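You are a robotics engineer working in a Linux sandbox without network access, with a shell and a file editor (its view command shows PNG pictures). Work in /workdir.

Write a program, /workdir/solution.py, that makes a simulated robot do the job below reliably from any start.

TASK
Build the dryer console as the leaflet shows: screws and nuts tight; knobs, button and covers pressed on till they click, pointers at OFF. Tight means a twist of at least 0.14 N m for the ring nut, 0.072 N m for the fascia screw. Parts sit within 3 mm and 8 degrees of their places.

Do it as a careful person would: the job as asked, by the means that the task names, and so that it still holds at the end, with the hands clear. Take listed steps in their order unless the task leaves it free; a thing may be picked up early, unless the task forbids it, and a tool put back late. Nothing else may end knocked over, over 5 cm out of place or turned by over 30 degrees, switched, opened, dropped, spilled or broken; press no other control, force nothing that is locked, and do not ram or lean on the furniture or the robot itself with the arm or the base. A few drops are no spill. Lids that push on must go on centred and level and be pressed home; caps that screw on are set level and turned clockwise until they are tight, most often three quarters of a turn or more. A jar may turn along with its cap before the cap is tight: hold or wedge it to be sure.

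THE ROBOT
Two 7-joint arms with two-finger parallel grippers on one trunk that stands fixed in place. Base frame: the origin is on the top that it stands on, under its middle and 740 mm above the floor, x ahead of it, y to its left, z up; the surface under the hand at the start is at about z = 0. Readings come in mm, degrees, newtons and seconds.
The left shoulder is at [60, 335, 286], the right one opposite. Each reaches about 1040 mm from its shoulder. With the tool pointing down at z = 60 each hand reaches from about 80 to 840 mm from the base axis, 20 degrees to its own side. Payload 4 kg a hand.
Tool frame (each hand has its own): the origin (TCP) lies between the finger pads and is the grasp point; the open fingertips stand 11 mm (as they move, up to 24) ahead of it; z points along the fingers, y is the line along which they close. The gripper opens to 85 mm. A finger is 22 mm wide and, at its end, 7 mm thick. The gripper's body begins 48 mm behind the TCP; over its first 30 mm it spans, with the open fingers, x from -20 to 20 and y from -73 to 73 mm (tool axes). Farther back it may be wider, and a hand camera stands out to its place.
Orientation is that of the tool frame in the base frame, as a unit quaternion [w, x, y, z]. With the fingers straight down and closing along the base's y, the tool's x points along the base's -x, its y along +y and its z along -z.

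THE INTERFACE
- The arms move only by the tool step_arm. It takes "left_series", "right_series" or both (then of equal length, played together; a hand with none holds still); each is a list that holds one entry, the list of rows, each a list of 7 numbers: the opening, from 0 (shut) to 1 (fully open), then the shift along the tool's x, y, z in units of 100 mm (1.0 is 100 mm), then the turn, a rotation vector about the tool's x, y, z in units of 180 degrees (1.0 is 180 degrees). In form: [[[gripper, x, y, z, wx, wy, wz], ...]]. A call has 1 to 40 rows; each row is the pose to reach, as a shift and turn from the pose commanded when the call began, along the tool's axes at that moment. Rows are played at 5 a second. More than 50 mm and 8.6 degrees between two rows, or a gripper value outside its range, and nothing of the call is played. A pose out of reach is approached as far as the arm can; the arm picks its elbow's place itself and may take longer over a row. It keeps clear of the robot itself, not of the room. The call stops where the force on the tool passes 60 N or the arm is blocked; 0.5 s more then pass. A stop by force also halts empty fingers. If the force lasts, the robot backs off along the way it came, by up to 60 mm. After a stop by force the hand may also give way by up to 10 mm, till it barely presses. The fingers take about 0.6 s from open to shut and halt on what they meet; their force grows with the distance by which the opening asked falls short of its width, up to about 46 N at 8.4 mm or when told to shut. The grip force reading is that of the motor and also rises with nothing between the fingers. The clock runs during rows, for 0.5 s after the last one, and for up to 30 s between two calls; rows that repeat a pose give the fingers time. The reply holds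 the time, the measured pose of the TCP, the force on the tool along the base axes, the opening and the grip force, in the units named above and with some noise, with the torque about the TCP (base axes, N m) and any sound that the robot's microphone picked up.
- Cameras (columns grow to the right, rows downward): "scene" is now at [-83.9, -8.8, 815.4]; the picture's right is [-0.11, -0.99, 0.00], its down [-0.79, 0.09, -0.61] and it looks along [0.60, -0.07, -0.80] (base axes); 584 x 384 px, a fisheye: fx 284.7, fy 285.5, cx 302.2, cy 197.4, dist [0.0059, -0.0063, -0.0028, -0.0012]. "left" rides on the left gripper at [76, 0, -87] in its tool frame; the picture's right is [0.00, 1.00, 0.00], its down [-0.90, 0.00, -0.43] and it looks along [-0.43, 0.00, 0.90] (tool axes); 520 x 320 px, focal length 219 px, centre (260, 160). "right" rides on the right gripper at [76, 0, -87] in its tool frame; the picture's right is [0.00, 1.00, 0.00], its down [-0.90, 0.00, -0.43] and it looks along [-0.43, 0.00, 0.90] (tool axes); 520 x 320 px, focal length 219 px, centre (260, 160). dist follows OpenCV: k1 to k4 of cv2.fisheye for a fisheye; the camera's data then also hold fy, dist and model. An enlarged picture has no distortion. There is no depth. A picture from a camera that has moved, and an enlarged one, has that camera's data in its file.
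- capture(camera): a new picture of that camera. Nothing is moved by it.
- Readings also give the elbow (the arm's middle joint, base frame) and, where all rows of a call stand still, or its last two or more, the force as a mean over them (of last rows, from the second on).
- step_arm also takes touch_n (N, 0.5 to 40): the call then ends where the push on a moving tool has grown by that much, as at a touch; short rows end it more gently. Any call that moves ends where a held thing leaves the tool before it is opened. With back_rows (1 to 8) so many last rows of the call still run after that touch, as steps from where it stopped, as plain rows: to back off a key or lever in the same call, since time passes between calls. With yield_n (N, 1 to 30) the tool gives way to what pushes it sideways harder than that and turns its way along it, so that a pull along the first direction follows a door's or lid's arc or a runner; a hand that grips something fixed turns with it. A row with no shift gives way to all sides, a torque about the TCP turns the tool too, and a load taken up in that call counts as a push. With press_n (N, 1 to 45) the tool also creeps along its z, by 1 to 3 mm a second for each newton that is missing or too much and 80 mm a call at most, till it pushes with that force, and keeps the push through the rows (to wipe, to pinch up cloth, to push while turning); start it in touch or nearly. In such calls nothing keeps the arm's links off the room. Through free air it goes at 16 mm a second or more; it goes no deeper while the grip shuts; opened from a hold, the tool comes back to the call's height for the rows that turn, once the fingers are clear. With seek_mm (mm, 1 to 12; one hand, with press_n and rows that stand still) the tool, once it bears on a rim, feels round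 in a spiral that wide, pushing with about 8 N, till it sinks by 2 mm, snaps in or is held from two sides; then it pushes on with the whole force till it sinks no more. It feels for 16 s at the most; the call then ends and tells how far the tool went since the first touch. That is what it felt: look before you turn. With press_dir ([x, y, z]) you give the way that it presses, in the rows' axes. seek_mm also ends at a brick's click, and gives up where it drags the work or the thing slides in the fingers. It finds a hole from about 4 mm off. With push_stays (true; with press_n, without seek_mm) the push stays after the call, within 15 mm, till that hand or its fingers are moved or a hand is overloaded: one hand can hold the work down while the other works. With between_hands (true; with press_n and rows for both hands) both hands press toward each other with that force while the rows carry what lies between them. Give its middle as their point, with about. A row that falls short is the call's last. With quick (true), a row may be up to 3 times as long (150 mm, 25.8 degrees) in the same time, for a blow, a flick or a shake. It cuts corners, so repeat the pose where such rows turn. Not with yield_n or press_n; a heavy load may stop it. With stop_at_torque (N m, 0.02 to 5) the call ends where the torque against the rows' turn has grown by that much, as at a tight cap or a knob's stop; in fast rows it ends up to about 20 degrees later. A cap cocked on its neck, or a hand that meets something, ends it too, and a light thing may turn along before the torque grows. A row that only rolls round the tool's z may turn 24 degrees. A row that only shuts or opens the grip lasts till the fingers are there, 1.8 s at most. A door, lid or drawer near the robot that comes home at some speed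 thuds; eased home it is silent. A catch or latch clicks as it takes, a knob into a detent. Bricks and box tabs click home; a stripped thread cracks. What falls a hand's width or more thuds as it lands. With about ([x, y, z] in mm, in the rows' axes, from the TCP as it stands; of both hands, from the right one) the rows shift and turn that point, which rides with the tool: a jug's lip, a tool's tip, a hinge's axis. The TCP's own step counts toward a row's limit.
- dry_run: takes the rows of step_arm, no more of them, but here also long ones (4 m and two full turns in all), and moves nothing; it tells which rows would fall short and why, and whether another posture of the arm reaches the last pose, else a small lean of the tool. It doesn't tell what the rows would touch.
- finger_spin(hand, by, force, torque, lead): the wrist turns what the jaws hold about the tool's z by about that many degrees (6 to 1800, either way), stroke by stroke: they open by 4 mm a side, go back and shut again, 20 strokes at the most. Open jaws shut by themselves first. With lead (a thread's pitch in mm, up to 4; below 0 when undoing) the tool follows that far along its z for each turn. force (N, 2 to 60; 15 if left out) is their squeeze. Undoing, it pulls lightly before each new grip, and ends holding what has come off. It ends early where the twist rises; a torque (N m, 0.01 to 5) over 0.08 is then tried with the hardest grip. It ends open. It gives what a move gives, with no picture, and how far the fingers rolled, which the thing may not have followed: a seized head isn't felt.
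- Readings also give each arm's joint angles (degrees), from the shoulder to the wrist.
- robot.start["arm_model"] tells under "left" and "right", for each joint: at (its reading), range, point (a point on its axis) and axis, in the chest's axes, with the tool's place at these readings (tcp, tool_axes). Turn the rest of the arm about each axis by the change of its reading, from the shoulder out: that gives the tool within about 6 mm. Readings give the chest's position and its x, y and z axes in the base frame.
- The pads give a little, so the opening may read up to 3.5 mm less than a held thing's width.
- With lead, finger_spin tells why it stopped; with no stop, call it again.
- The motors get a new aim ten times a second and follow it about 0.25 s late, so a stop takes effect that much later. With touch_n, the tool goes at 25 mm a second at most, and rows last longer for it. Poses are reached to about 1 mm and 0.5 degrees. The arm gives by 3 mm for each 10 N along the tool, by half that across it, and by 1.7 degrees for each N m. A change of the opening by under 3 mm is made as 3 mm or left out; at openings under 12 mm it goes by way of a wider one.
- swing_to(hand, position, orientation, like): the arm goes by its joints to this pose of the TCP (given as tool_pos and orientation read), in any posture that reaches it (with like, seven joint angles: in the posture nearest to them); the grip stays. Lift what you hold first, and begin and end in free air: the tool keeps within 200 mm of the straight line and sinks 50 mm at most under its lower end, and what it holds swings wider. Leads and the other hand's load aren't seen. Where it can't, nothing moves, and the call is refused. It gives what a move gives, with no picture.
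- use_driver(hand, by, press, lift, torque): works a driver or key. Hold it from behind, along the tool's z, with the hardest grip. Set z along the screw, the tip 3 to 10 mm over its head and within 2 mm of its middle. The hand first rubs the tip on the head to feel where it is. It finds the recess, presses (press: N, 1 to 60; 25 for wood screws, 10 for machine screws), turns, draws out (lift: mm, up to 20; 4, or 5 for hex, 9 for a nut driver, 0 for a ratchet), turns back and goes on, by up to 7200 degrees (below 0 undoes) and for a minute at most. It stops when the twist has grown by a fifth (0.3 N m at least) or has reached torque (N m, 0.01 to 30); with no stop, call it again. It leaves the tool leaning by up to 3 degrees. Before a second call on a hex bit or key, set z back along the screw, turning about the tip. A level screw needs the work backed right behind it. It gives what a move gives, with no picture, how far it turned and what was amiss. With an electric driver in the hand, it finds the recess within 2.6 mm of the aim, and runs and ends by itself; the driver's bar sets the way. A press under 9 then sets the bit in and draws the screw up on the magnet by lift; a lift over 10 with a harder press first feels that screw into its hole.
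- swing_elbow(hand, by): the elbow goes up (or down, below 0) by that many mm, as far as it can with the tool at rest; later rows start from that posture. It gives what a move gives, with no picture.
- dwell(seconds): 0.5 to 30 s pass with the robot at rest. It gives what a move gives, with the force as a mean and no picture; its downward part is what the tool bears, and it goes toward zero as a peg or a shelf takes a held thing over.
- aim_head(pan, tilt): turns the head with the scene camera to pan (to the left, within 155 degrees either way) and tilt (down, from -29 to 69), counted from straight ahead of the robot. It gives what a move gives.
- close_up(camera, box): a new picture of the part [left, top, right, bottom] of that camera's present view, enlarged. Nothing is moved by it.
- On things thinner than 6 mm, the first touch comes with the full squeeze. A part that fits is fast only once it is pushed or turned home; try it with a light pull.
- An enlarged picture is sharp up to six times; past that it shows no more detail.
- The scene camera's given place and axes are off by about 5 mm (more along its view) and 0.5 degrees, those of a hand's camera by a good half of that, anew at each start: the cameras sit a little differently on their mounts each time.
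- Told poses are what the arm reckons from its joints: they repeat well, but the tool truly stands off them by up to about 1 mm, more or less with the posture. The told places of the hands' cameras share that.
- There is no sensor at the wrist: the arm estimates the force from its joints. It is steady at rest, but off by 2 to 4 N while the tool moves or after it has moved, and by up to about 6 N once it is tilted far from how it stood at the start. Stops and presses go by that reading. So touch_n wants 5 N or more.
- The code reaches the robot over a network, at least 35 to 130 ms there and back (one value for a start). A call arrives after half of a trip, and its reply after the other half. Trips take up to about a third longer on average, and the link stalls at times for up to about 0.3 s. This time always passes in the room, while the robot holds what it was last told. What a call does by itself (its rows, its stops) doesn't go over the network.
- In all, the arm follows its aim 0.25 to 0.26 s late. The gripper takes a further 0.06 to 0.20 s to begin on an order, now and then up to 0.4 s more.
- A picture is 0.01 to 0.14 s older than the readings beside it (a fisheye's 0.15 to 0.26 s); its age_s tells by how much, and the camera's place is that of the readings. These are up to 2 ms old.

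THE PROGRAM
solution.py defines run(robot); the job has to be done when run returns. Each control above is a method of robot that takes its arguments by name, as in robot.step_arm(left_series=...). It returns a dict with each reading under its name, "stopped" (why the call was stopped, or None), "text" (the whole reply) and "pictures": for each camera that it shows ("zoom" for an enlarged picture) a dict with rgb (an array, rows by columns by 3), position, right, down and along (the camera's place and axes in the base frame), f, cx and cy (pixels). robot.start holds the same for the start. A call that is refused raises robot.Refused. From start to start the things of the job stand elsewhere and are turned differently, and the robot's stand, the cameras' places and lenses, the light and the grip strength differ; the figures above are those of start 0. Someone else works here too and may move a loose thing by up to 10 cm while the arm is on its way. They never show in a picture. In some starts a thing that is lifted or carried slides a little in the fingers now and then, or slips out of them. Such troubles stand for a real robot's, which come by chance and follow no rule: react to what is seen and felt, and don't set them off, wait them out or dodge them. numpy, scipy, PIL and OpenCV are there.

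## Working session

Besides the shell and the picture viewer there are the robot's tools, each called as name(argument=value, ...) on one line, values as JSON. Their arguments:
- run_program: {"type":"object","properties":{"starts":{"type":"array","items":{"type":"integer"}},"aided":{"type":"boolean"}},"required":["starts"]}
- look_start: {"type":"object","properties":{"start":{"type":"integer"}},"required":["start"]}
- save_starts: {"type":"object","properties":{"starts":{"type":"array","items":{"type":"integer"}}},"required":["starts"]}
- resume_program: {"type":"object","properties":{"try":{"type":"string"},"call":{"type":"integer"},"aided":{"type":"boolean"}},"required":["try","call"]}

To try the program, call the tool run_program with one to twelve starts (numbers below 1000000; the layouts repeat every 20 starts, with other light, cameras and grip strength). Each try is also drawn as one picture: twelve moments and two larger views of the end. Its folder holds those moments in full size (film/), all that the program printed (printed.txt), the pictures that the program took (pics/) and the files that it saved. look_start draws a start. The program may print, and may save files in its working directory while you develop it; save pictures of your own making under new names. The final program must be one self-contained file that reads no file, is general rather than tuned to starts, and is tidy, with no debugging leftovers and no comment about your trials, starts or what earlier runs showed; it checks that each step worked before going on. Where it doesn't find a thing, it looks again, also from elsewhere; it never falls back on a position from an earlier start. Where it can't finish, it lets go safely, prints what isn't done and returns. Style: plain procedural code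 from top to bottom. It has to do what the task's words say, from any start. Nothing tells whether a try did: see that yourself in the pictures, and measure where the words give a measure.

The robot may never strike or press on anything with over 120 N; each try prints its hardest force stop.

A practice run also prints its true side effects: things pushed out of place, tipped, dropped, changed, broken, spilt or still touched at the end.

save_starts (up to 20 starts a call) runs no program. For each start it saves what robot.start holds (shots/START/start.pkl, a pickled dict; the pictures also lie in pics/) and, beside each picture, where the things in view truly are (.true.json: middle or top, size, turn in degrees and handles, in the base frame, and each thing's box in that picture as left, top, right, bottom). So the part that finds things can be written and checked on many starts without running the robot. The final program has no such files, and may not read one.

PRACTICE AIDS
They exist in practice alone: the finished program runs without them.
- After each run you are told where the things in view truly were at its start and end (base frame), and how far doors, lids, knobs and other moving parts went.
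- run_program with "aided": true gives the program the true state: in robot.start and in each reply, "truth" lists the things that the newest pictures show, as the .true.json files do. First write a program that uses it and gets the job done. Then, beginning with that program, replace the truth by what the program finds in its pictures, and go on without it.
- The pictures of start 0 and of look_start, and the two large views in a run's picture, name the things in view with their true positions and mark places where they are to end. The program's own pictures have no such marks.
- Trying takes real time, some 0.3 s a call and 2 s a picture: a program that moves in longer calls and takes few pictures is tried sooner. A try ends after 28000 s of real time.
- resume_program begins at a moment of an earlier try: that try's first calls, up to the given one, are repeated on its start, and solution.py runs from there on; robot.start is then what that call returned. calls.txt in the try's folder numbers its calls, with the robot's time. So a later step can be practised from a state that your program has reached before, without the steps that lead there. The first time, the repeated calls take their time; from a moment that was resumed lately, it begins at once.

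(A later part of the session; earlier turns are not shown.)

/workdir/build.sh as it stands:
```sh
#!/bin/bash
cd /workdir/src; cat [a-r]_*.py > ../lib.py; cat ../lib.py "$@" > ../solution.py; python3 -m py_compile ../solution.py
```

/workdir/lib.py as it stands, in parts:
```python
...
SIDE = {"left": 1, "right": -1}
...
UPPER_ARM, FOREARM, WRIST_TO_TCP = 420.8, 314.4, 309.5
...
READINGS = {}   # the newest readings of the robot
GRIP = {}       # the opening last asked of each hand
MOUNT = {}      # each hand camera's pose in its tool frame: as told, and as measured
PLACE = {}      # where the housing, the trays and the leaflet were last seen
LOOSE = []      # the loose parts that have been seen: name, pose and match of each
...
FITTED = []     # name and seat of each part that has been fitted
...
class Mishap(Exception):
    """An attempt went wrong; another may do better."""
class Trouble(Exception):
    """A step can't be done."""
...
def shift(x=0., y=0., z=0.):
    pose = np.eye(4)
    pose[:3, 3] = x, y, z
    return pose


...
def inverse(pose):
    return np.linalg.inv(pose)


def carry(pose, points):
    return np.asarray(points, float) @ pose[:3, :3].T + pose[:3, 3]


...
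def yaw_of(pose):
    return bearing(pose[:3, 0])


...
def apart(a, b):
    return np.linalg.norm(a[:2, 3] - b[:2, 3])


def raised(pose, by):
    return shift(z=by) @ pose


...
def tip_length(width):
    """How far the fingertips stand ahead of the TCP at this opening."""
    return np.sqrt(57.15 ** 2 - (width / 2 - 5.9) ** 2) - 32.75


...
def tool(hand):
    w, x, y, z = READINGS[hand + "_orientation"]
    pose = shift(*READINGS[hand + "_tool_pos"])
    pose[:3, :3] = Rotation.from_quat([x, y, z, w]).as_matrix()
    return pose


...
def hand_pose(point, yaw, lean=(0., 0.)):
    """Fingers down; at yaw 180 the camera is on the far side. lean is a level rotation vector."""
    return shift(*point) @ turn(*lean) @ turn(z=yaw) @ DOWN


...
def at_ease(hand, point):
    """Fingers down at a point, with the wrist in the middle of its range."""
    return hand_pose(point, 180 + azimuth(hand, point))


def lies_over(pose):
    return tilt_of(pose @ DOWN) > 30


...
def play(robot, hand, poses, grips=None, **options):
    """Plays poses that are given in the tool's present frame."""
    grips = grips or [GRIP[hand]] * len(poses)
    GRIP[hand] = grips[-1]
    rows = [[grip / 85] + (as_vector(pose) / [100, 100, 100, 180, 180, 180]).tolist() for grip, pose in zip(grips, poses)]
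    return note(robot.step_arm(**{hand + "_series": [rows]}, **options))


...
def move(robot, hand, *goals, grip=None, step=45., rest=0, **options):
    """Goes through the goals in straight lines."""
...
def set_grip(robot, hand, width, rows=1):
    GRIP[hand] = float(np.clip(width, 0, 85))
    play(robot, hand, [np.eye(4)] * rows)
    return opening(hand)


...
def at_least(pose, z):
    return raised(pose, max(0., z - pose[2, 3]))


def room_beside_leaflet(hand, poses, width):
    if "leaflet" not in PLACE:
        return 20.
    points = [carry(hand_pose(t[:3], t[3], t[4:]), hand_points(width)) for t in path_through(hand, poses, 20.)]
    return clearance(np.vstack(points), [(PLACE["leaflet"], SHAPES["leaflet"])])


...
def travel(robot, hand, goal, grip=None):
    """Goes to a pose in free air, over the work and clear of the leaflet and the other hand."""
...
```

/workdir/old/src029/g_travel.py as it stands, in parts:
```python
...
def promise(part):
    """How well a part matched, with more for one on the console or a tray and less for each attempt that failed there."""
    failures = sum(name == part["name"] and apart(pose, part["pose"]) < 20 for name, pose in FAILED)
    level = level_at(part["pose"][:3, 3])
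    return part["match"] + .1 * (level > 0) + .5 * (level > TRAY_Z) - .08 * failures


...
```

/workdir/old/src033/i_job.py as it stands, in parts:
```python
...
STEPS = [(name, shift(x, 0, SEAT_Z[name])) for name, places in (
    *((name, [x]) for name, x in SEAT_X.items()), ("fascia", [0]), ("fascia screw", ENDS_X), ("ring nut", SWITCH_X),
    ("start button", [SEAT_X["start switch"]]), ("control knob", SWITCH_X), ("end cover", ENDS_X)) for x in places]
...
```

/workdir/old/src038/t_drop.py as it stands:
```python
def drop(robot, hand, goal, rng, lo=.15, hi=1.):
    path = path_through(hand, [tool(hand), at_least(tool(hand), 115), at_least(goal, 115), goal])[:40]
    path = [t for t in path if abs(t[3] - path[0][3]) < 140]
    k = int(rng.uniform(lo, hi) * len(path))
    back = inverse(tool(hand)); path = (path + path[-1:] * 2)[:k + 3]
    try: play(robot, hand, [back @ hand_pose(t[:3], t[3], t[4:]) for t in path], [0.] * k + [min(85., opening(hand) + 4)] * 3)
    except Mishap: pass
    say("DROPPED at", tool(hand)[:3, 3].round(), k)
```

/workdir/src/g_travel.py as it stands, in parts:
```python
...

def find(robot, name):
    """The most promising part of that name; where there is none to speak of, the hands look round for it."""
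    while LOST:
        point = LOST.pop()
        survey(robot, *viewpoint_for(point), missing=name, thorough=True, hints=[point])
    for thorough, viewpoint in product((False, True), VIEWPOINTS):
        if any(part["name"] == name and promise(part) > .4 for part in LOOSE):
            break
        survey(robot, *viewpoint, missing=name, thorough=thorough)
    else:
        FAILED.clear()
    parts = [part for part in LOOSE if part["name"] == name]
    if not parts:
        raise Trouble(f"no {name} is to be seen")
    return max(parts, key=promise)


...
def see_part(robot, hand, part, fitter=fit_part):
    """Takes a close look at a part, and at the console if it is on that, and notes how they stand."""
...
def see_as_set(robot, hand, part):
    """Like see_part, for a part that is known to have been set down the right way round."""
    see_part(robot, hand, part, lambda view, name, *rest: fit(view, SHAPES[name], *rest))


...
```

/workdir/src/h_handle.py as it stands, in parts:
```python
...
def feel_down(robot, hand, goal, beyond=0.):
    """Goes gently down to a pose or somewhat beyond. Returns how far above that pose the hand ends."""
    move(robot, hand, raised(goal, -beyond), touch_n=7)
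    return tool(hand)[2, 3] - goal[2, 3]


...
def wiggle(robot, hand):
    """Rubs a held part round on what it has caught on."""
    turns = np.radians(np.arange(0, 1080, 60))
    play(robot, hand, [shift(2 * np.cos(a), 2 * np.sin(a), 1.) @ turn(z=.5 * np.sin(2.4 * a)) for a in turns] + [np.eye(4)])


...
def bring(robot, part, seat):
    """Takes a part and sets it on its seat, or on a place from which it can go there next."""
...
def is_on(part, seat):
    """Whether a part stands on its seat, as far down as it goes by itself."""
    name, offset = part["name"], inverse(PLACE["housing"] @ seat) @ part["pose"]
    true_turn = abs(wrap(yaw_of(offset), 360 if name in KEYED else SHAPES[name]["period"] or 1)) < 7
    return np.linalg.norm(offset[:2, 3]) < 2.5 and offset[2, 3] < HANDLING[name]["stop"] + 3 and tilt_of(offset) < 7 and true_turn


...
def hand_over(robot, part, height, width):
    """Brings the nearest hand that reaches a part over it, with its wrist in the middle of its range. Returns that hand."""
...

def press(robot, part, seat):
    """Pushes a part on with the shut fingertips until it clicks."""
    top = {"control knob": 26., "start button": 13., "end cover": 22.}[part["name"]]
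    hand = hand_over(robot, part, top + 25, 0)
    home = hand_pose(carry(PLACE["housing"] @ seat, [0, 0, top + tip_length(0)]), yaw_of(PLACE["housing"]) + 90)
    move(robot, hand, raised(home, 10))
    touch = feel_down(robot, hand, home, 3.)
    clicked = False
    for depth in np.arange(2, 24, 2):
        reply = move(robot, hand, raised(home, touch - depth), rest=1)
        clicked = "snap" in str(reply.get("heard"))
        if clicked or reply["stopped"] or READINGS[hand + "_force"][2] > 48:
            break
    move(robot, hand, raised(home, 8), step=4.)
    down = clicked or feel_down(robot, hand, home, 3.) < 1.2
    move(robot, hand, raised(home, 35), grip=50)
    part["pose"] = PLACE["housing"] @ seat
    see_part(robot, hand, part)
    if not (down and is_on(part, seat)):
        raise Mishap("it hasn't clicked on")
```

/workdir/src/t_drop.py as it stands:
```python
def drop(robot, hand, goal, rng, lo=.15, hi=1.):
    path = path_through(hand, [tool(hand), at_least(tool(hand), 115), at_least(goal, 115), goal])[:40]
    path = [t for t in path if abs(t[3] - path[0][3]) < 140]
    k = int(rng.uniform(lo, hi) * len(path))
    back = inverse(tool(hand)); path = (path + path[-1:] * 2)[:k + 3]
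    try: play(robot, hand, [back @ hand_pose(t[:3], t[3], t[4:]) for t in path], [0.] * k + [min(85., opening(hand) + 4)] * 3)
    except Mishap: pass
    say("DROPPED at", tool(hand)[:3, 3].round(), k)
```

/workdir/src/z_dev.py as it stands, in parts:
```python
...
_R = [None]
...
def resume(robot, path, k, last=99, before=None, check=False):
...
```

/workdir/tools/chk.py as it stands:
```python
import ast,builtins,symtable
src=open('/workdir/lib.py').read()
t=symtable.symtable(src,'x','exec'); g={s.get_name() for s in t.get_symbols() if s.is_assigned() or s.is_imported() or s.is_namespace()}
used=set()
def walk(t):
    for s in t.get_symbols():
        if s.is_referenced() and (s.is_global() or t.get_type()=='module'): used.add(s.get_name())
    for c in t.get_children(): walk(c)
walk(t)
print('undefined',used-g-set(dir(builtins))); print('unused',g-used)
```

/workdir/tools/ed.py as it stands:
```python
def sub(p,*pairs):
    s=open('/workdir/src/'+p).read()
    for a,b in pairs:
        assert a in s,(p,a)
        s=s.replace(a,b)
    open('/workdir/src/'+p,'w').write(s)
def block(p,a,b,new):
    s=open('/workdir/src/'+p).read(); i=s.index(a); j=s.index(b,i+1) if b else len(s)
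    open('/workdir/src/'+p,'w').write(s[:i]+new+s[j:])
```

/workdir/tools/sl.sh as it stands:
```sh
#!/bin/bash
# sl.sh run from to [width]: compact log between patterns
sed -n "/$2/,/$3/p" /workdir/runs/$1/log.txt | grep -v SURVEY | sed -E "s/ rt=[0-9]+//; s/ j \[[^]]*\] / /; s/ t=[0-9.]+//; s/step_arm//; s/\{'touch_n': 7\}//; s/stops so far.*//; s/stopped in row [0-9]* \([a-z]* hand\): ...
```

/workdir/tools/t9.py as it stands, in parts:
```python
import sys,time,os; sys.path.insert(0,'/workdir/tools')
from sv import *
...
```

View /workdir/view/a.png

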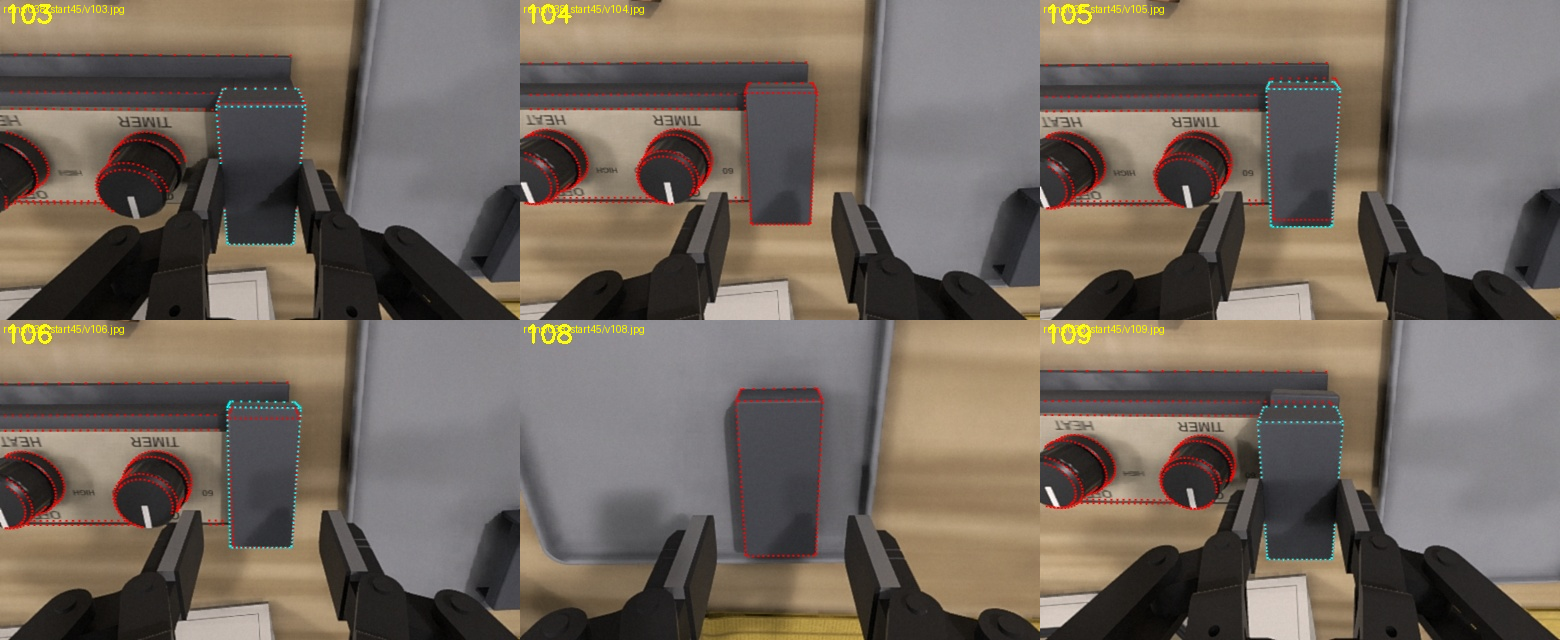

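```bash
cd /workdir; tools/sl.sh 038_start40 "^555 " "^572 " 150 | grep -v "W$"; grep "^567 " runs/038_start40/log.txt | grep -o "heard.*"; echo; tools/sl.sh 038_start43 "== step 8" "^226 " 170| grep -v "W$"
```

```text
555 ease_off<release r 1 [487.5, 80.9, 62.9] F [3.6, -0.5, 3.2] w 36.0 43.8 
556 release r 3 [487.1, 81.0, 63.3] F [0.8, 0.0, 1.1] w 43.9 0.1 
557 release r 2 [486.5, 80.9, 108.0] F [-0.1, 0.9, -1.4] w 43.9 0.0 
 fit v116 housing q=0.79 [ 502.7 -131.5 -1.3 -0.2 -0.2 98.1] d [-0.1 0.7 -1.5 -0.2 0. 0. ] 
 fit v116 end cover q=0.78 [474.9 79.3 27.2 -0.7 -0.7 98. ] d [ 0.7 -2.2 -0.8 -0.6 0. -0.1] 
559 travel<hand_over r 7 [474.7, 79.3, 98.5] F [-1.2, 0.1, 1.5] w 0.0 35.1 
560 press r 5 [472.3, 78.5, 80.9] F [0.4, -0.5, 1.2] w 0.0 35.2 
561 feel_down<press r 1 [472.5, 78.5, 71.6] F [-0.6, -0.6, 1.7] w 0.0 33.8 STOP touch
562 press r 2 [472.7, 78.5, 71.6] F [-1.1, -1.0, 3.6] w 0.0 35.3 
563 press r 2 [472.7, 78.5, 71.5] F [-3.2, -2.9, 10.1] w 0.0 33.6 
564 press r 2 [472.7, 78.6, 71.5] F [-4.5, -4.0, 19.0] w 0.0 33.7 
565 press r 2 [472.6, 78.7, 71.4] F [-8.0, -8.2, 32.7] w 0.0 33.7 
566 press r 2 [472.9, 78.8, 71.4] F [-13.7, -12.5, 47.9] w 0.0 34.1 
567 press r 2 [473.0, 78.9, 71.6] F [-1.4, 0.2, 2.5] w 0.0 34.7 STOP the force on the tool passed its limit at 70 N (the readings are from after the s
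568 press r 2 [472.5, 78.1, 77.7] F [-0.7, 2.4, 0.7] w 0.0 35.0 
569 feel_down<press r 1 [472.5, 78.2, 71.8] F [0.1, 0.2, 2.6] w 0.0 35.1 STOP touch
570 press r 1 [472.5, 78.5, 105.3] F [-0.5, 0.5, 0.6] w 50.4 0.1 
 fit v117 housing q=0.74 [ 502.2 -131.2 -1.1 -0. -0.3 97.5] d [ 0.3 -1.4 -0.5 -0.2 -0.2 -0.5] 
 fit v117 end cover q=0.75 [474.4 79.1 26. -0.3 -0.6 97.9] d [ 0.2 -0.1 0.5 -0.4 -0. 0.3] 
572 back_off<back_off r 1 [472.4, 78.4, 114.7] F [-0.4, 0.5, -0.3] w 50.4 0.2 

== step 8 screw call 196
 plan left w 20.7 lean -8 hand [248. -39. 26. 294. -7. -3.] target [212. 0. 28. 0. 0. -10.] 0.0s
197 travel<approach l 18 [245.6, -33.2, 69.3] F [1.4, 1.8, 0.8] w 20.9 0.1 
 speck v042 [254. -50. 4.] q=0.87 [258.4 -57.8 1.7 -43.5 -66.9 -55.6]
 plan left w 20.7 lean -8 hand [250. -39. 26. 294. -7. -3.] target [212. 0. 28. 0. 0. -10.] 0.0s
199 take l 1 [249.1, -35.4, 45.9] F [2.7, -0.4, 1.0] w 20.9 0.0 
200 feel_down<take l 1 [250.0, -38.3, 25.5] F [2.0, 0.2, 3.5] w 20.9 0.0 STOP touch
201 take l 1 [249.1, -39.0, 25.6] F [0.5, -0.4, 3.3] w 9.1 48.5 
202 travel<travel l 20 [439.8, -66.7, 145.1] F [0.2, -1.4, 3.1] w 9.1 48.9 
203 travel<travel l 4 [469.6, -71.9, 150.3] F [0.6, 1.7, 1.7] w 9.1 49.3 
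204 swing<travel swing_to l [469.6, -71.5, 150.2] F [1.1, 0.3, 0.7] w 9.1 49.1 
205 swing<travel swing_to l [470.2, -71.8, 150.0] F [0.6, 0.1, 1.8] w 9.1 48.6 
206 swing<travel swing_to l [469.8, -71.3, 150.0] F [1.9, 2.3, 2.4] w 9.1 49.1 
207 travel<line_up l 2 [470.6, -71.8, 89.0] F [1.9, 1.0, 2.1] w 9.1 49.0 
 fit v043 screw q=0.56 [466. -89.7 62.8 0.7 -0.1 77.4] d [ 0.5 -0. 0. -0. -0.3 -0.1] 
 fit v043 housing q=0.86 [ 456.1 -301.4 -0.9 0.2 0.1 87.9] d [-0.2 2.2 -0.9 0.2 -0. 0.4] 
209 feel_down<line_up l 1 [467.6, -71.7, 66.4] F [2.7, 1.8, 2.4] w 8.9 49.1 
 fit v044 screw q=0.58 [464. -89.7 41. 0.8 -0.9 77.9] d [ 0.2 -0. -0.1 -0. -0.8 -0. ] 
 fit v044 housing q=0.82 [ 456.5 -301.6 -0.8 0.1 0.1 88. ] d [-0.2 -0.3 -0.8 0.1 -0. 0. ] 
 fit v045 fascia q=0.79 [ 456.9 -300.7 32.2 0.1 0.1 88. ] d [ 1. -0.3 0. 0. 0. 0. ] 
212 lower<stand_screw l 1 [468.9, -71.0, 65.5] F [2.5, 2.8, 0.8] w 8.9 48.8 
213 feel_down<lower l 1 [469.4, -68.4, 57.1] F [2.2, 6.8, 2.7] w 0.0 39.3 STOP the force on the tool passed its limit at 60 N (the readings are from after the stop); the 
214 feel_down<lower l 1 [469.4, -68.5, 56.8] F [3.4, 10.6, 4.2] w 0.0 39.0 
 fit v046 screw q=0.00 [465.5 -86.7 31.6 -0. 0.4 77.9] d [-0. -0. 0. 0. 0. 0.] 
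216 ease_off<release l 1 [469.4, -68.5, 56.8] F [3.4, 10.5, 4.6] w 0.0 38.8 
217 release l 3 [469.4, -68.2, 56.8] F [2.6, 2.3, 1.7] w 7.9 0.1 
218 release l 2 [466.5, -72.4, 101.8] F [2.1, 2.1, 2.4] w 7.9 0.0 
 fit v047 housing q=0.76 [ 455. -304.3 -0.3 -0. -0. 88. ] d [-2.7 1.5 -0.2 -0. -0. 0. ] 
 fit v047 screw q=0.45 [462.7 -92.1 32.8 -0. -0. 78. ] d [ 0.4 -0.2 0. -0. 0. -0. ] 
220 stand_up<travel l 2 [466.7, -72.0, 149.8] F [2.2, 1.9, 1.0] w 7.9 0.2 
221 swing<stand_up swing_to l [466.6, -71.6, 149.4] F [1.9, 0.5, 2.3] w 7.9 0.0 
222 swing<stand_up swing_to l [466.6, -71.9, 150.0] F [3.5, 1.5, 0.1] w 7.9 0.0 
223 swing<stand_up swing_to l [466.8, -71.8, 149.9] F [1.5, -0.4, 2.2] w 7.9 0.0 
224 travel<hand_over l 3 [461.7, -92.5, 101.7] F [2.1, 1.3, 1.7] w 18.7 0.0 
 fit v048 housing q=0.84 [ 456.3 -304.6 0. 0. -0.1 88.3] d [-0.3 -0.2 0.2 -0. -0.1 0.3] 
 fit v048 screw q=0.69 [463.1 -93. 33.2 0. -0.1 78.3] d [-0.6 -0.2 -0. 0. -0. -0. ] 
226 tighten l 1 [463.9, -93.0, 77.5] F [0.9, 2.3, 1.4] w 18.7 0.1 
```

```bash
cd /workdir; grep "^55[0-5] " runs/038_start40/log.txt | grep -o "^[0-9]*\|heard.*" | tr '\n' ' '; echo; grep -h "snap" runs/038_start*/log.txt | awk '{print $4}' | sort | uniq -c; grep -h -B1 "press<install.*snap" runs/038_start*/log.txt | grep -v "snap\|^--" | sed -E 's/.* F \[[^,]*, [^,]*, ([^]]*)\].*/\1/' | sort -n | tr '\n' ' '; echo; for s in 40 42 43 44 45 47 48 49 50; do for k in 16 17; do sed -n "/== step $k/,/press/p" runs/038_start$s/log.txt | grep -c "feel_down<lower" | tr '\n' ' '; done; done
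```

```text
551 553 554 heard:snap 555 
      2 feel_down<lower
     52 press<install
7.6 9.4 10.2 10.8 11.2 11.6 11.7 11.7 12.2 12.5 12.7 13.2 13.4 13.6 13.6 13.8 13.9 14.1 14.3 14.4 14.7 14.7 14.8 15.5 17.3 17.9 17.9 19.6 19.7 19.9 20.5 21.0 21.6 22.0 22.4 22.5 22.5 22.8 23.0 23.3 23.3 23.4 23.8 24.2 24.5 25.3 25.4 25.4 25.5 26.1 26.2 33.0 
1 1 1 1 1 1 1 4 2 1 1 2 1 1 1 1 1 1 
```

```bash
cd /workdir; cat > /tmp/e.py <<'E'
import sys; sys.path.insert(0,'/workdir/tools')
from ed import *
block('h_handle.py','def press(',None,'''def push_home(robot, hand, home):
    """Pushes ever harder on what is under the shut fingertips. Returns whether it has clicked or is felt to be down."""
    move(robot, hand, raised(home, 10))
    feel_down(robot, hand, home, 3.)
    for pushes in range(1, 12):
        reply = play(robot, hand, [shift(z=2.5)] * 2)
        clicked = "snap" in str(reply.get("heard"))
        if clicked or reply["stopped"] or READINGS[hand + "_force"][2] > 47:
            break
    play(robot, hand, [shift(z=-2.5 * row) for row in range(2, pushes + 6, 2)])
    return clicked or feel_down(robot, hand, home, 3.) < 1.2


def press(robot, part, seat):
    """Presses a part on until it clicks. One that has caught is rubbed into place; a cover is else set on anew."""
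    top = {"control knob": 26., "start button": 13., "end cover": 22.}[part["name"]]
    hand = hand_over(robot, part, top + 25, 0)
    home = hand_pose(carry(PLACE["housing"] @ seat, [0, 0, top + tip_length(0)]), yaw_of(PLACE["housing"]) + 90)
    down = push_home(robot, hand, home)
    if not down:
        wiggle(robot, hand)
        down = push_home(robot, hand, home)
    move(robot, hand, raised(home, 35), grip=50)
    if down:
        part["pose"] = PLACE["housing"] @ seat
    see_part(robot, hand, part)
    if not down and part["name"] == "end cover":
        bring(robot, part, seat)
    if not (down and is_on(part, seat)):
        raise Mishap("it hasn't clicked on")
''')
sub('g_travel.py',('def find(robot, name):','def find(robot, name, seat):'),
('The most promising part of that name;','The most promising part for a seat;'),
('return max(parts, key=promise)','return max(parts, key=lambda part: promise(part) + .5 * (apart(part["pose"], PLACE["housing"] @ seat) < 15))'))
sub('i_job.py',('find(robot, name)','find(robot, name, seat)'))
E
python3 /tmp/e.py; cat > src/t_a.py <<'E'
def run(robot):
    def before(robot):
        GRIP["right"] = 44
        p = min([p for p in LOOSE if p["name"] == "end cover"], key=lambda p: apart(p["pose"], shift(367, -486)))
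        p["pose"] = raised(PLACE["housing"] @ STEPS[16][1], 3.4)
        see_as_set(robot, "right", p)
    resume(robot, "038_start45", 16, 17, before)
E
./build.sh z_dev.py t_a.py; python3 tools/chk.py
```

```text
undefined set()
unused {'BY_ITS_SHANK', 'run', 'ANYHOW'}
```

resume_program(try="038_start45", call=577)

```text
start 45: the program ran to its end; ended at 1212 s after 19 calls; force stops 0; side effects: none; picture: runs/039_start45/film.png
truly, at the start (base frame, mm): console housing middle [530.0, -213.0, 17.0], turned 85.0 degrees; timer switch middle [563.0, -616.0, 32.0], turned 88.0 degrees; heat switch middle [491.0, -614.0, 32.0], turned 88.0 degrees; signal switch middle [635.0, -618.0, 32.0], turned 88.0 degrees; buzzer middle [641.0, -533.0, 17.0], turned 88.0 degrees; time display middle [566.0, -531.0, 21.0], turned 88.0 degrees; start switch middle [497.0, -529.0, 26.0], turned 88.0 degrees; console fascia middle [652.0, -243.0, 19.0], turned 81.0 degrees; ring nut middle [704.0, 146.0, 8.0], turned 90.0 degrees; control knob middle [704.0, 89.0, 17.0], turned 90.0 degrees; ring nut middle [638.0, 145.0, 8.0], turned 90.0 degrees; control knob middle [638.0, 88.0, 17.0], turned 90.0 degrees; ring nut middle [572.0, 145.0, 8.0], turned 90.0 degrees; control knob middle [572.0, 88.0, 17.0], turned 90.0 degrees; start button middle [488.0, 153.0, 11.0], turned 59.0 degrees; fascia screw middle [477.0, 83.0, 8.0], turned 0.0 degrees
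truly, at the end (base frame, mm): console housing middle [525.0, -208.0, 17.0], turned 85.0 degrees; buzzer middle [529.0, -161.0, 18.0], turned 94.0 degrees; time display middle [532.0, -101.0, 22.0], turned 85.0 degrees; console fascia middle [525.0, -208.0, 36.0], turned 84.0 degrees; ring nut middle [524.0, -217.0, 42.0], turned 65.0 degrees; control knob middle [524.0, -217.0, 53.0], turned 83.0 degrees; ring nut middle [517.0, -290.0, 42.0], turned 78.0 degrees; control knob middle [510.0, -363.0, 53.0], turned 86.0 degrees; ring nut middle [510.0, -363.0, 42.0], turned 35.0 degrees; control knob middle [517.0, -290.0, 53.0], turned 85.0 degrees; start button middle [541.0, -41.0, 47.0], turned 83.0 degrees; fascia screw middle [505.0, -419.0, 35.0], turned -123.0 degrees; end cover middle [405.0, -609.0, 15.0], turned 88.0 degrees; end cover middle [505.0, -419.0, 39.0], turned -95.0 degrees; switch tray middle [515.0, -570.0, 6.0], turned 88.0 degrees; teal towel middle [399.0, 363.0, 20.0], its own corners [[480.0, 375.0, 3.0], [369.0, 289.0, 4.0], [266.0, 396.0, 3.0], [469.0, 458.0, 5.0]], 31% lying open
```

```bash
cd /workdir; tools/sl.sh 039_start45 "fit" "zzz" 150; tools/sl.sh 038_start45 "^7[4-9][0-9] .*press" "== step 17" | tail -14
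```

```text
 fit v001 housing q=0.71 [ 525.5 -207.2 0.6 -0.4 -0.4 84.7] d [-0.3 -0.1 0.6 -0.6 -0. 0.1] 
 fit v001 end cover q=0.67 [ 506.8 -419.3 30.4 -0.1 -0. 84.8] d [-0.9 -1.1 0.5 0.5 0.1 0. ] 
== step 16 end cover call 562
563 travel<hand_over r 1 [506.3, -418.8, 101.6] F [-0.5, 2.1, 1.6] w 0.0 3.2 
564 push_home<press r 1 [505.8, -418.0, 82.5] F [-0.8, 0.2, 1.9] w 0.0 33.8 
565 feel_down<push_home r 1 [506.6, -418.3, 76.5] F [-1.5, 2.0, 2.2] w 0.0 31.6 STOP touch
566 push_home<press r 2 [506.6, -418.2, 76.5] F [0.1, 2.4, 4.7] w 0.0 32.1 
567 push_home<press r 2 [506.6, -418.3, 76.4] F [-1.4, 2.7, 10.4] w 0.0 31.5 
568 push_home<press r 2 [506.7, -418.3, 76.3] F [-2.6, 2.8, 14.5] w 0.0 32.0 
569 push_home<press r 2 [506.7, -418.3, 76.2] F [-4.4, 3.2, 20.5] w 0.0 32.2 
570 push_home<press r 2 [506.8, -418.3, 76.2] F [-5.5, 3.4, 24.6] w 0.0 32.3 
571 push_home<press r 2 [506.8, -418.3, 76.1] F [-7.2, 3.6, 30.5] w 0.0 31.9 
572 push_home<press r 2 [506.9, -418.3, 76.1] F [-8.3, 3.9, 34.5] w 0.0 32.6 
573 push_home<press r 2 [507.0, -418.3, 76.0] F [-9.8, 4.2, 40.5] w 0.0 31.8 
574 push_home<press r 2 [507.1, -418.3, 76.0] F [-10.8, 4.4, 44.3] w 0.0 32.0 
575 push_home<press r 2 [507.2, -418.2, 76.0] F [-12.2, 4.6, 50.2] w 0.0 32.1 
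576 push_home<press r 7 [505.4, -418.6, 86.6] F [-0.6, 1.2, 1.1] w 0.0 33.3 
577 feel_down<push_home r 1 [505.8, -418.3, 73.7] F [-0.2, 2.6, 2.9] w 0.0 31.8 STOP touch
578 press r 1 [505.1, -417.6, 107.9] F [-1.5, 0.4, 0.0] w 49.7 0.1 
 fit v002 housing q=0.70 [ 525.5 -207. 0.6 -0.5 -0.5 84.8] d [ 0.2 0.2 0.5 -0.7 -0. 0.1] 
 fit v002 end cover q=0.74 [ 505.5 -418.3 27.1 -0.2 -0.4 84.6] d [-0.2 0.5 0.5 0.3 -0.1 -0.2] 
580 back_off<back_off r 1 [505.5, -418.3, 114.3] F [-2.2, 0.5, -0.6] w 49.7 0.0 
781 press r 1 [505.9, -419.6, 83.0] F [-0.9, 2.0, 1.3] w 0.0 34.2 
782 feel_down<press r 1 [505.7, -418.3, 73.8] F [-0.6, 2.6, 2.9] w 0.0 32.2 STOP touch
783 press r 2 [506.1, -418.5, 73.8] F [-2.8, 3.5, 7.1] w 0.0 32.2 
784 press r 2 [506.6, -418.7, 73.6] F [-5.3, 4.3, 15.5] w 0.0 31.6 
785 press r 2 [505.7, -418.2, 72.4] F [-8.5, 4.0, 25.9] w 0.0 32.0 heard:snap 
786 press r 3 [505.8, -418.6, 72.5] F [-4.4, 4.2, 10.1] w 0.0 31.9 
787 press r 1 [507.5, -420.1, 105.7] F [-1.4, 1.8, 0.1] w 50.4 0.2 
 fit v130 housing q=0.69 [ 526.1 -207.8 0.8 -0.5 -0.5 84.9] d [-0.3 0.3 0.7 -0.7 -0. 0. ] 
 fit v130 end cover q=0.72 [ 506.9 -418.8 26.5 -0.6 -0.5 84.5] d [ 0.2 0.2 -0.2 -0.1 0.1 -0.4] 
== step 17 end cover call 788
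```

```bash
cd /workdir; cat > /tmp/e.py <<'E'
import sys; sys.path.insert(0,'/workdir/tools')
from ed import *
sub('h_handle.py',('''Returns whether it has clicked or is felt to be down."""
    move(robot, hand, raised(home, 10))
    feel_down(robot, hand, home, 3.)
''','''Returns whether it clicks, or is down under the full push."""
    move(robot, hand, raised(home, 10))
    gap = feel_down(robot, hand, home, 3.)
'''),
('''        clicked = "snap" in str(reply.get("heard"))
''','''        clicked, gap = "snap" in str(reply.get("heard")), min(gap, tool(hand)[2, 3] - home[2, 3])
'''),
('range(1, 12)','range(1, 16)'),
('return clicked or feel_down(robot, hand, home, 3.) < 1.2','return clicked or gap < 1.2'),
('''    if not down:
        wiggle''','''    if not down:
        feel_down(robot, hand, home)
        wiggle'''))
E
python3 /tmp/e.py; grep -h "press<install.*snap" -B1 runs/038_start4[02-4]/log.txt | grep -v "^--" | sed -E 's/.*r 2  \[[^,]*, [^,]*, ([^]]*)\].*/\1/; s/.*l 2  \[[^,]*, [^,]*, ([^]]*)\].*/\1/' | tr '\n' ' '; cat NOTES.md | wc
```

```text
77.6 76.4 89.8 88.7 89.9 88.8 90.4 89.2 72.8 71.8 77.8 76.7 90.7 89.2 90.4 89.3 90.2 89.2 73.3 72.4 77.6 76.5 90.2 89.1 90.4 89.0 89.9 89.2 72.9 72.1 73.1 72.1 78.0 76.5 90.0 89.0 90.4 89.1 90.2 89.1 73.4 72.1 73.2 72.1      15     344    2084
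```

```bash
cd /workdir; cat > src/t_stress.py <<'E'
_DROPS, _RNG = [], []
_line_up0 = line_up
def line_up(robot, hand, name, held, target, mouth):
    if not _RNG:
        _RNG.append(np.random.default_rng(int(abs(MOUNT["left"]["true"][:3, 3]).sum() * 1000)))
        p = np.array([1, 1, 1, 2, 2, 2, 4, 2, 2, 1, 1, 1, 2, 1.3, 1.3, 1.3, 1.5, 1.5])
        _DROPS.extend(_RNG[0].choice(18, 2, replace=False, p=p / p.sum()).tolist()); print("drops at", sorted(_DROPS))
    if len(FITTED) in _DROPS and STEPS[len(FITTED)][0] == name:
        _DROPS.remove(len(FITTED))
        goal = raised(PLACE["housing"] @ target @ inverse(held), mouth + 24)
        if lies_over(goal): goal = at_ease(hand, at_least(goal, 150)[:3, 3])
        other, side = "right" if hand == "left" else "left", -SIDE[hand]
        across = max(side * carry(goal, [[0, 0, 0], [0, 0, -WRIST_TO_TCP]])[:, 1])
        if side * tool(other)[1, 3] - across < 300:
            travel(robot, other, hand_pose((470, side * np.clip(across + 400, 400, 750), 240), 180))
        if room_beside_leaflet(hand, [tool(hand), at_least(tool(hand), 115), at_least(goal, 115), goal], 40) > 10:
            drop(robot, hand, goal, _RNG[0]); set_grip(robot, hand, 0)
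            raise Mishap("FORCED DROP")
    return _line_up0(robot, hand, name, held, target, mouth)
_survey1 = survey
_n_surveys = [0]
def survey(robot, hand, x, y, **k):
    _n_surveys[0] += 1
    if _n_surveys[0] > 32 or _time.time() - _R[0].t0 > 6500: raise Trouble("DEV TIMEOUT")
    _survey1(robot, hand, x, y, **k)
E
./build.sh z_dev.py t_drop.py t_stress.py; python3 tools/chk.py; cp -r src old/src040
```

```text
undefined set()
unused {'run', 'BY_ITS_SHANK', 'ANYHOW'}
```

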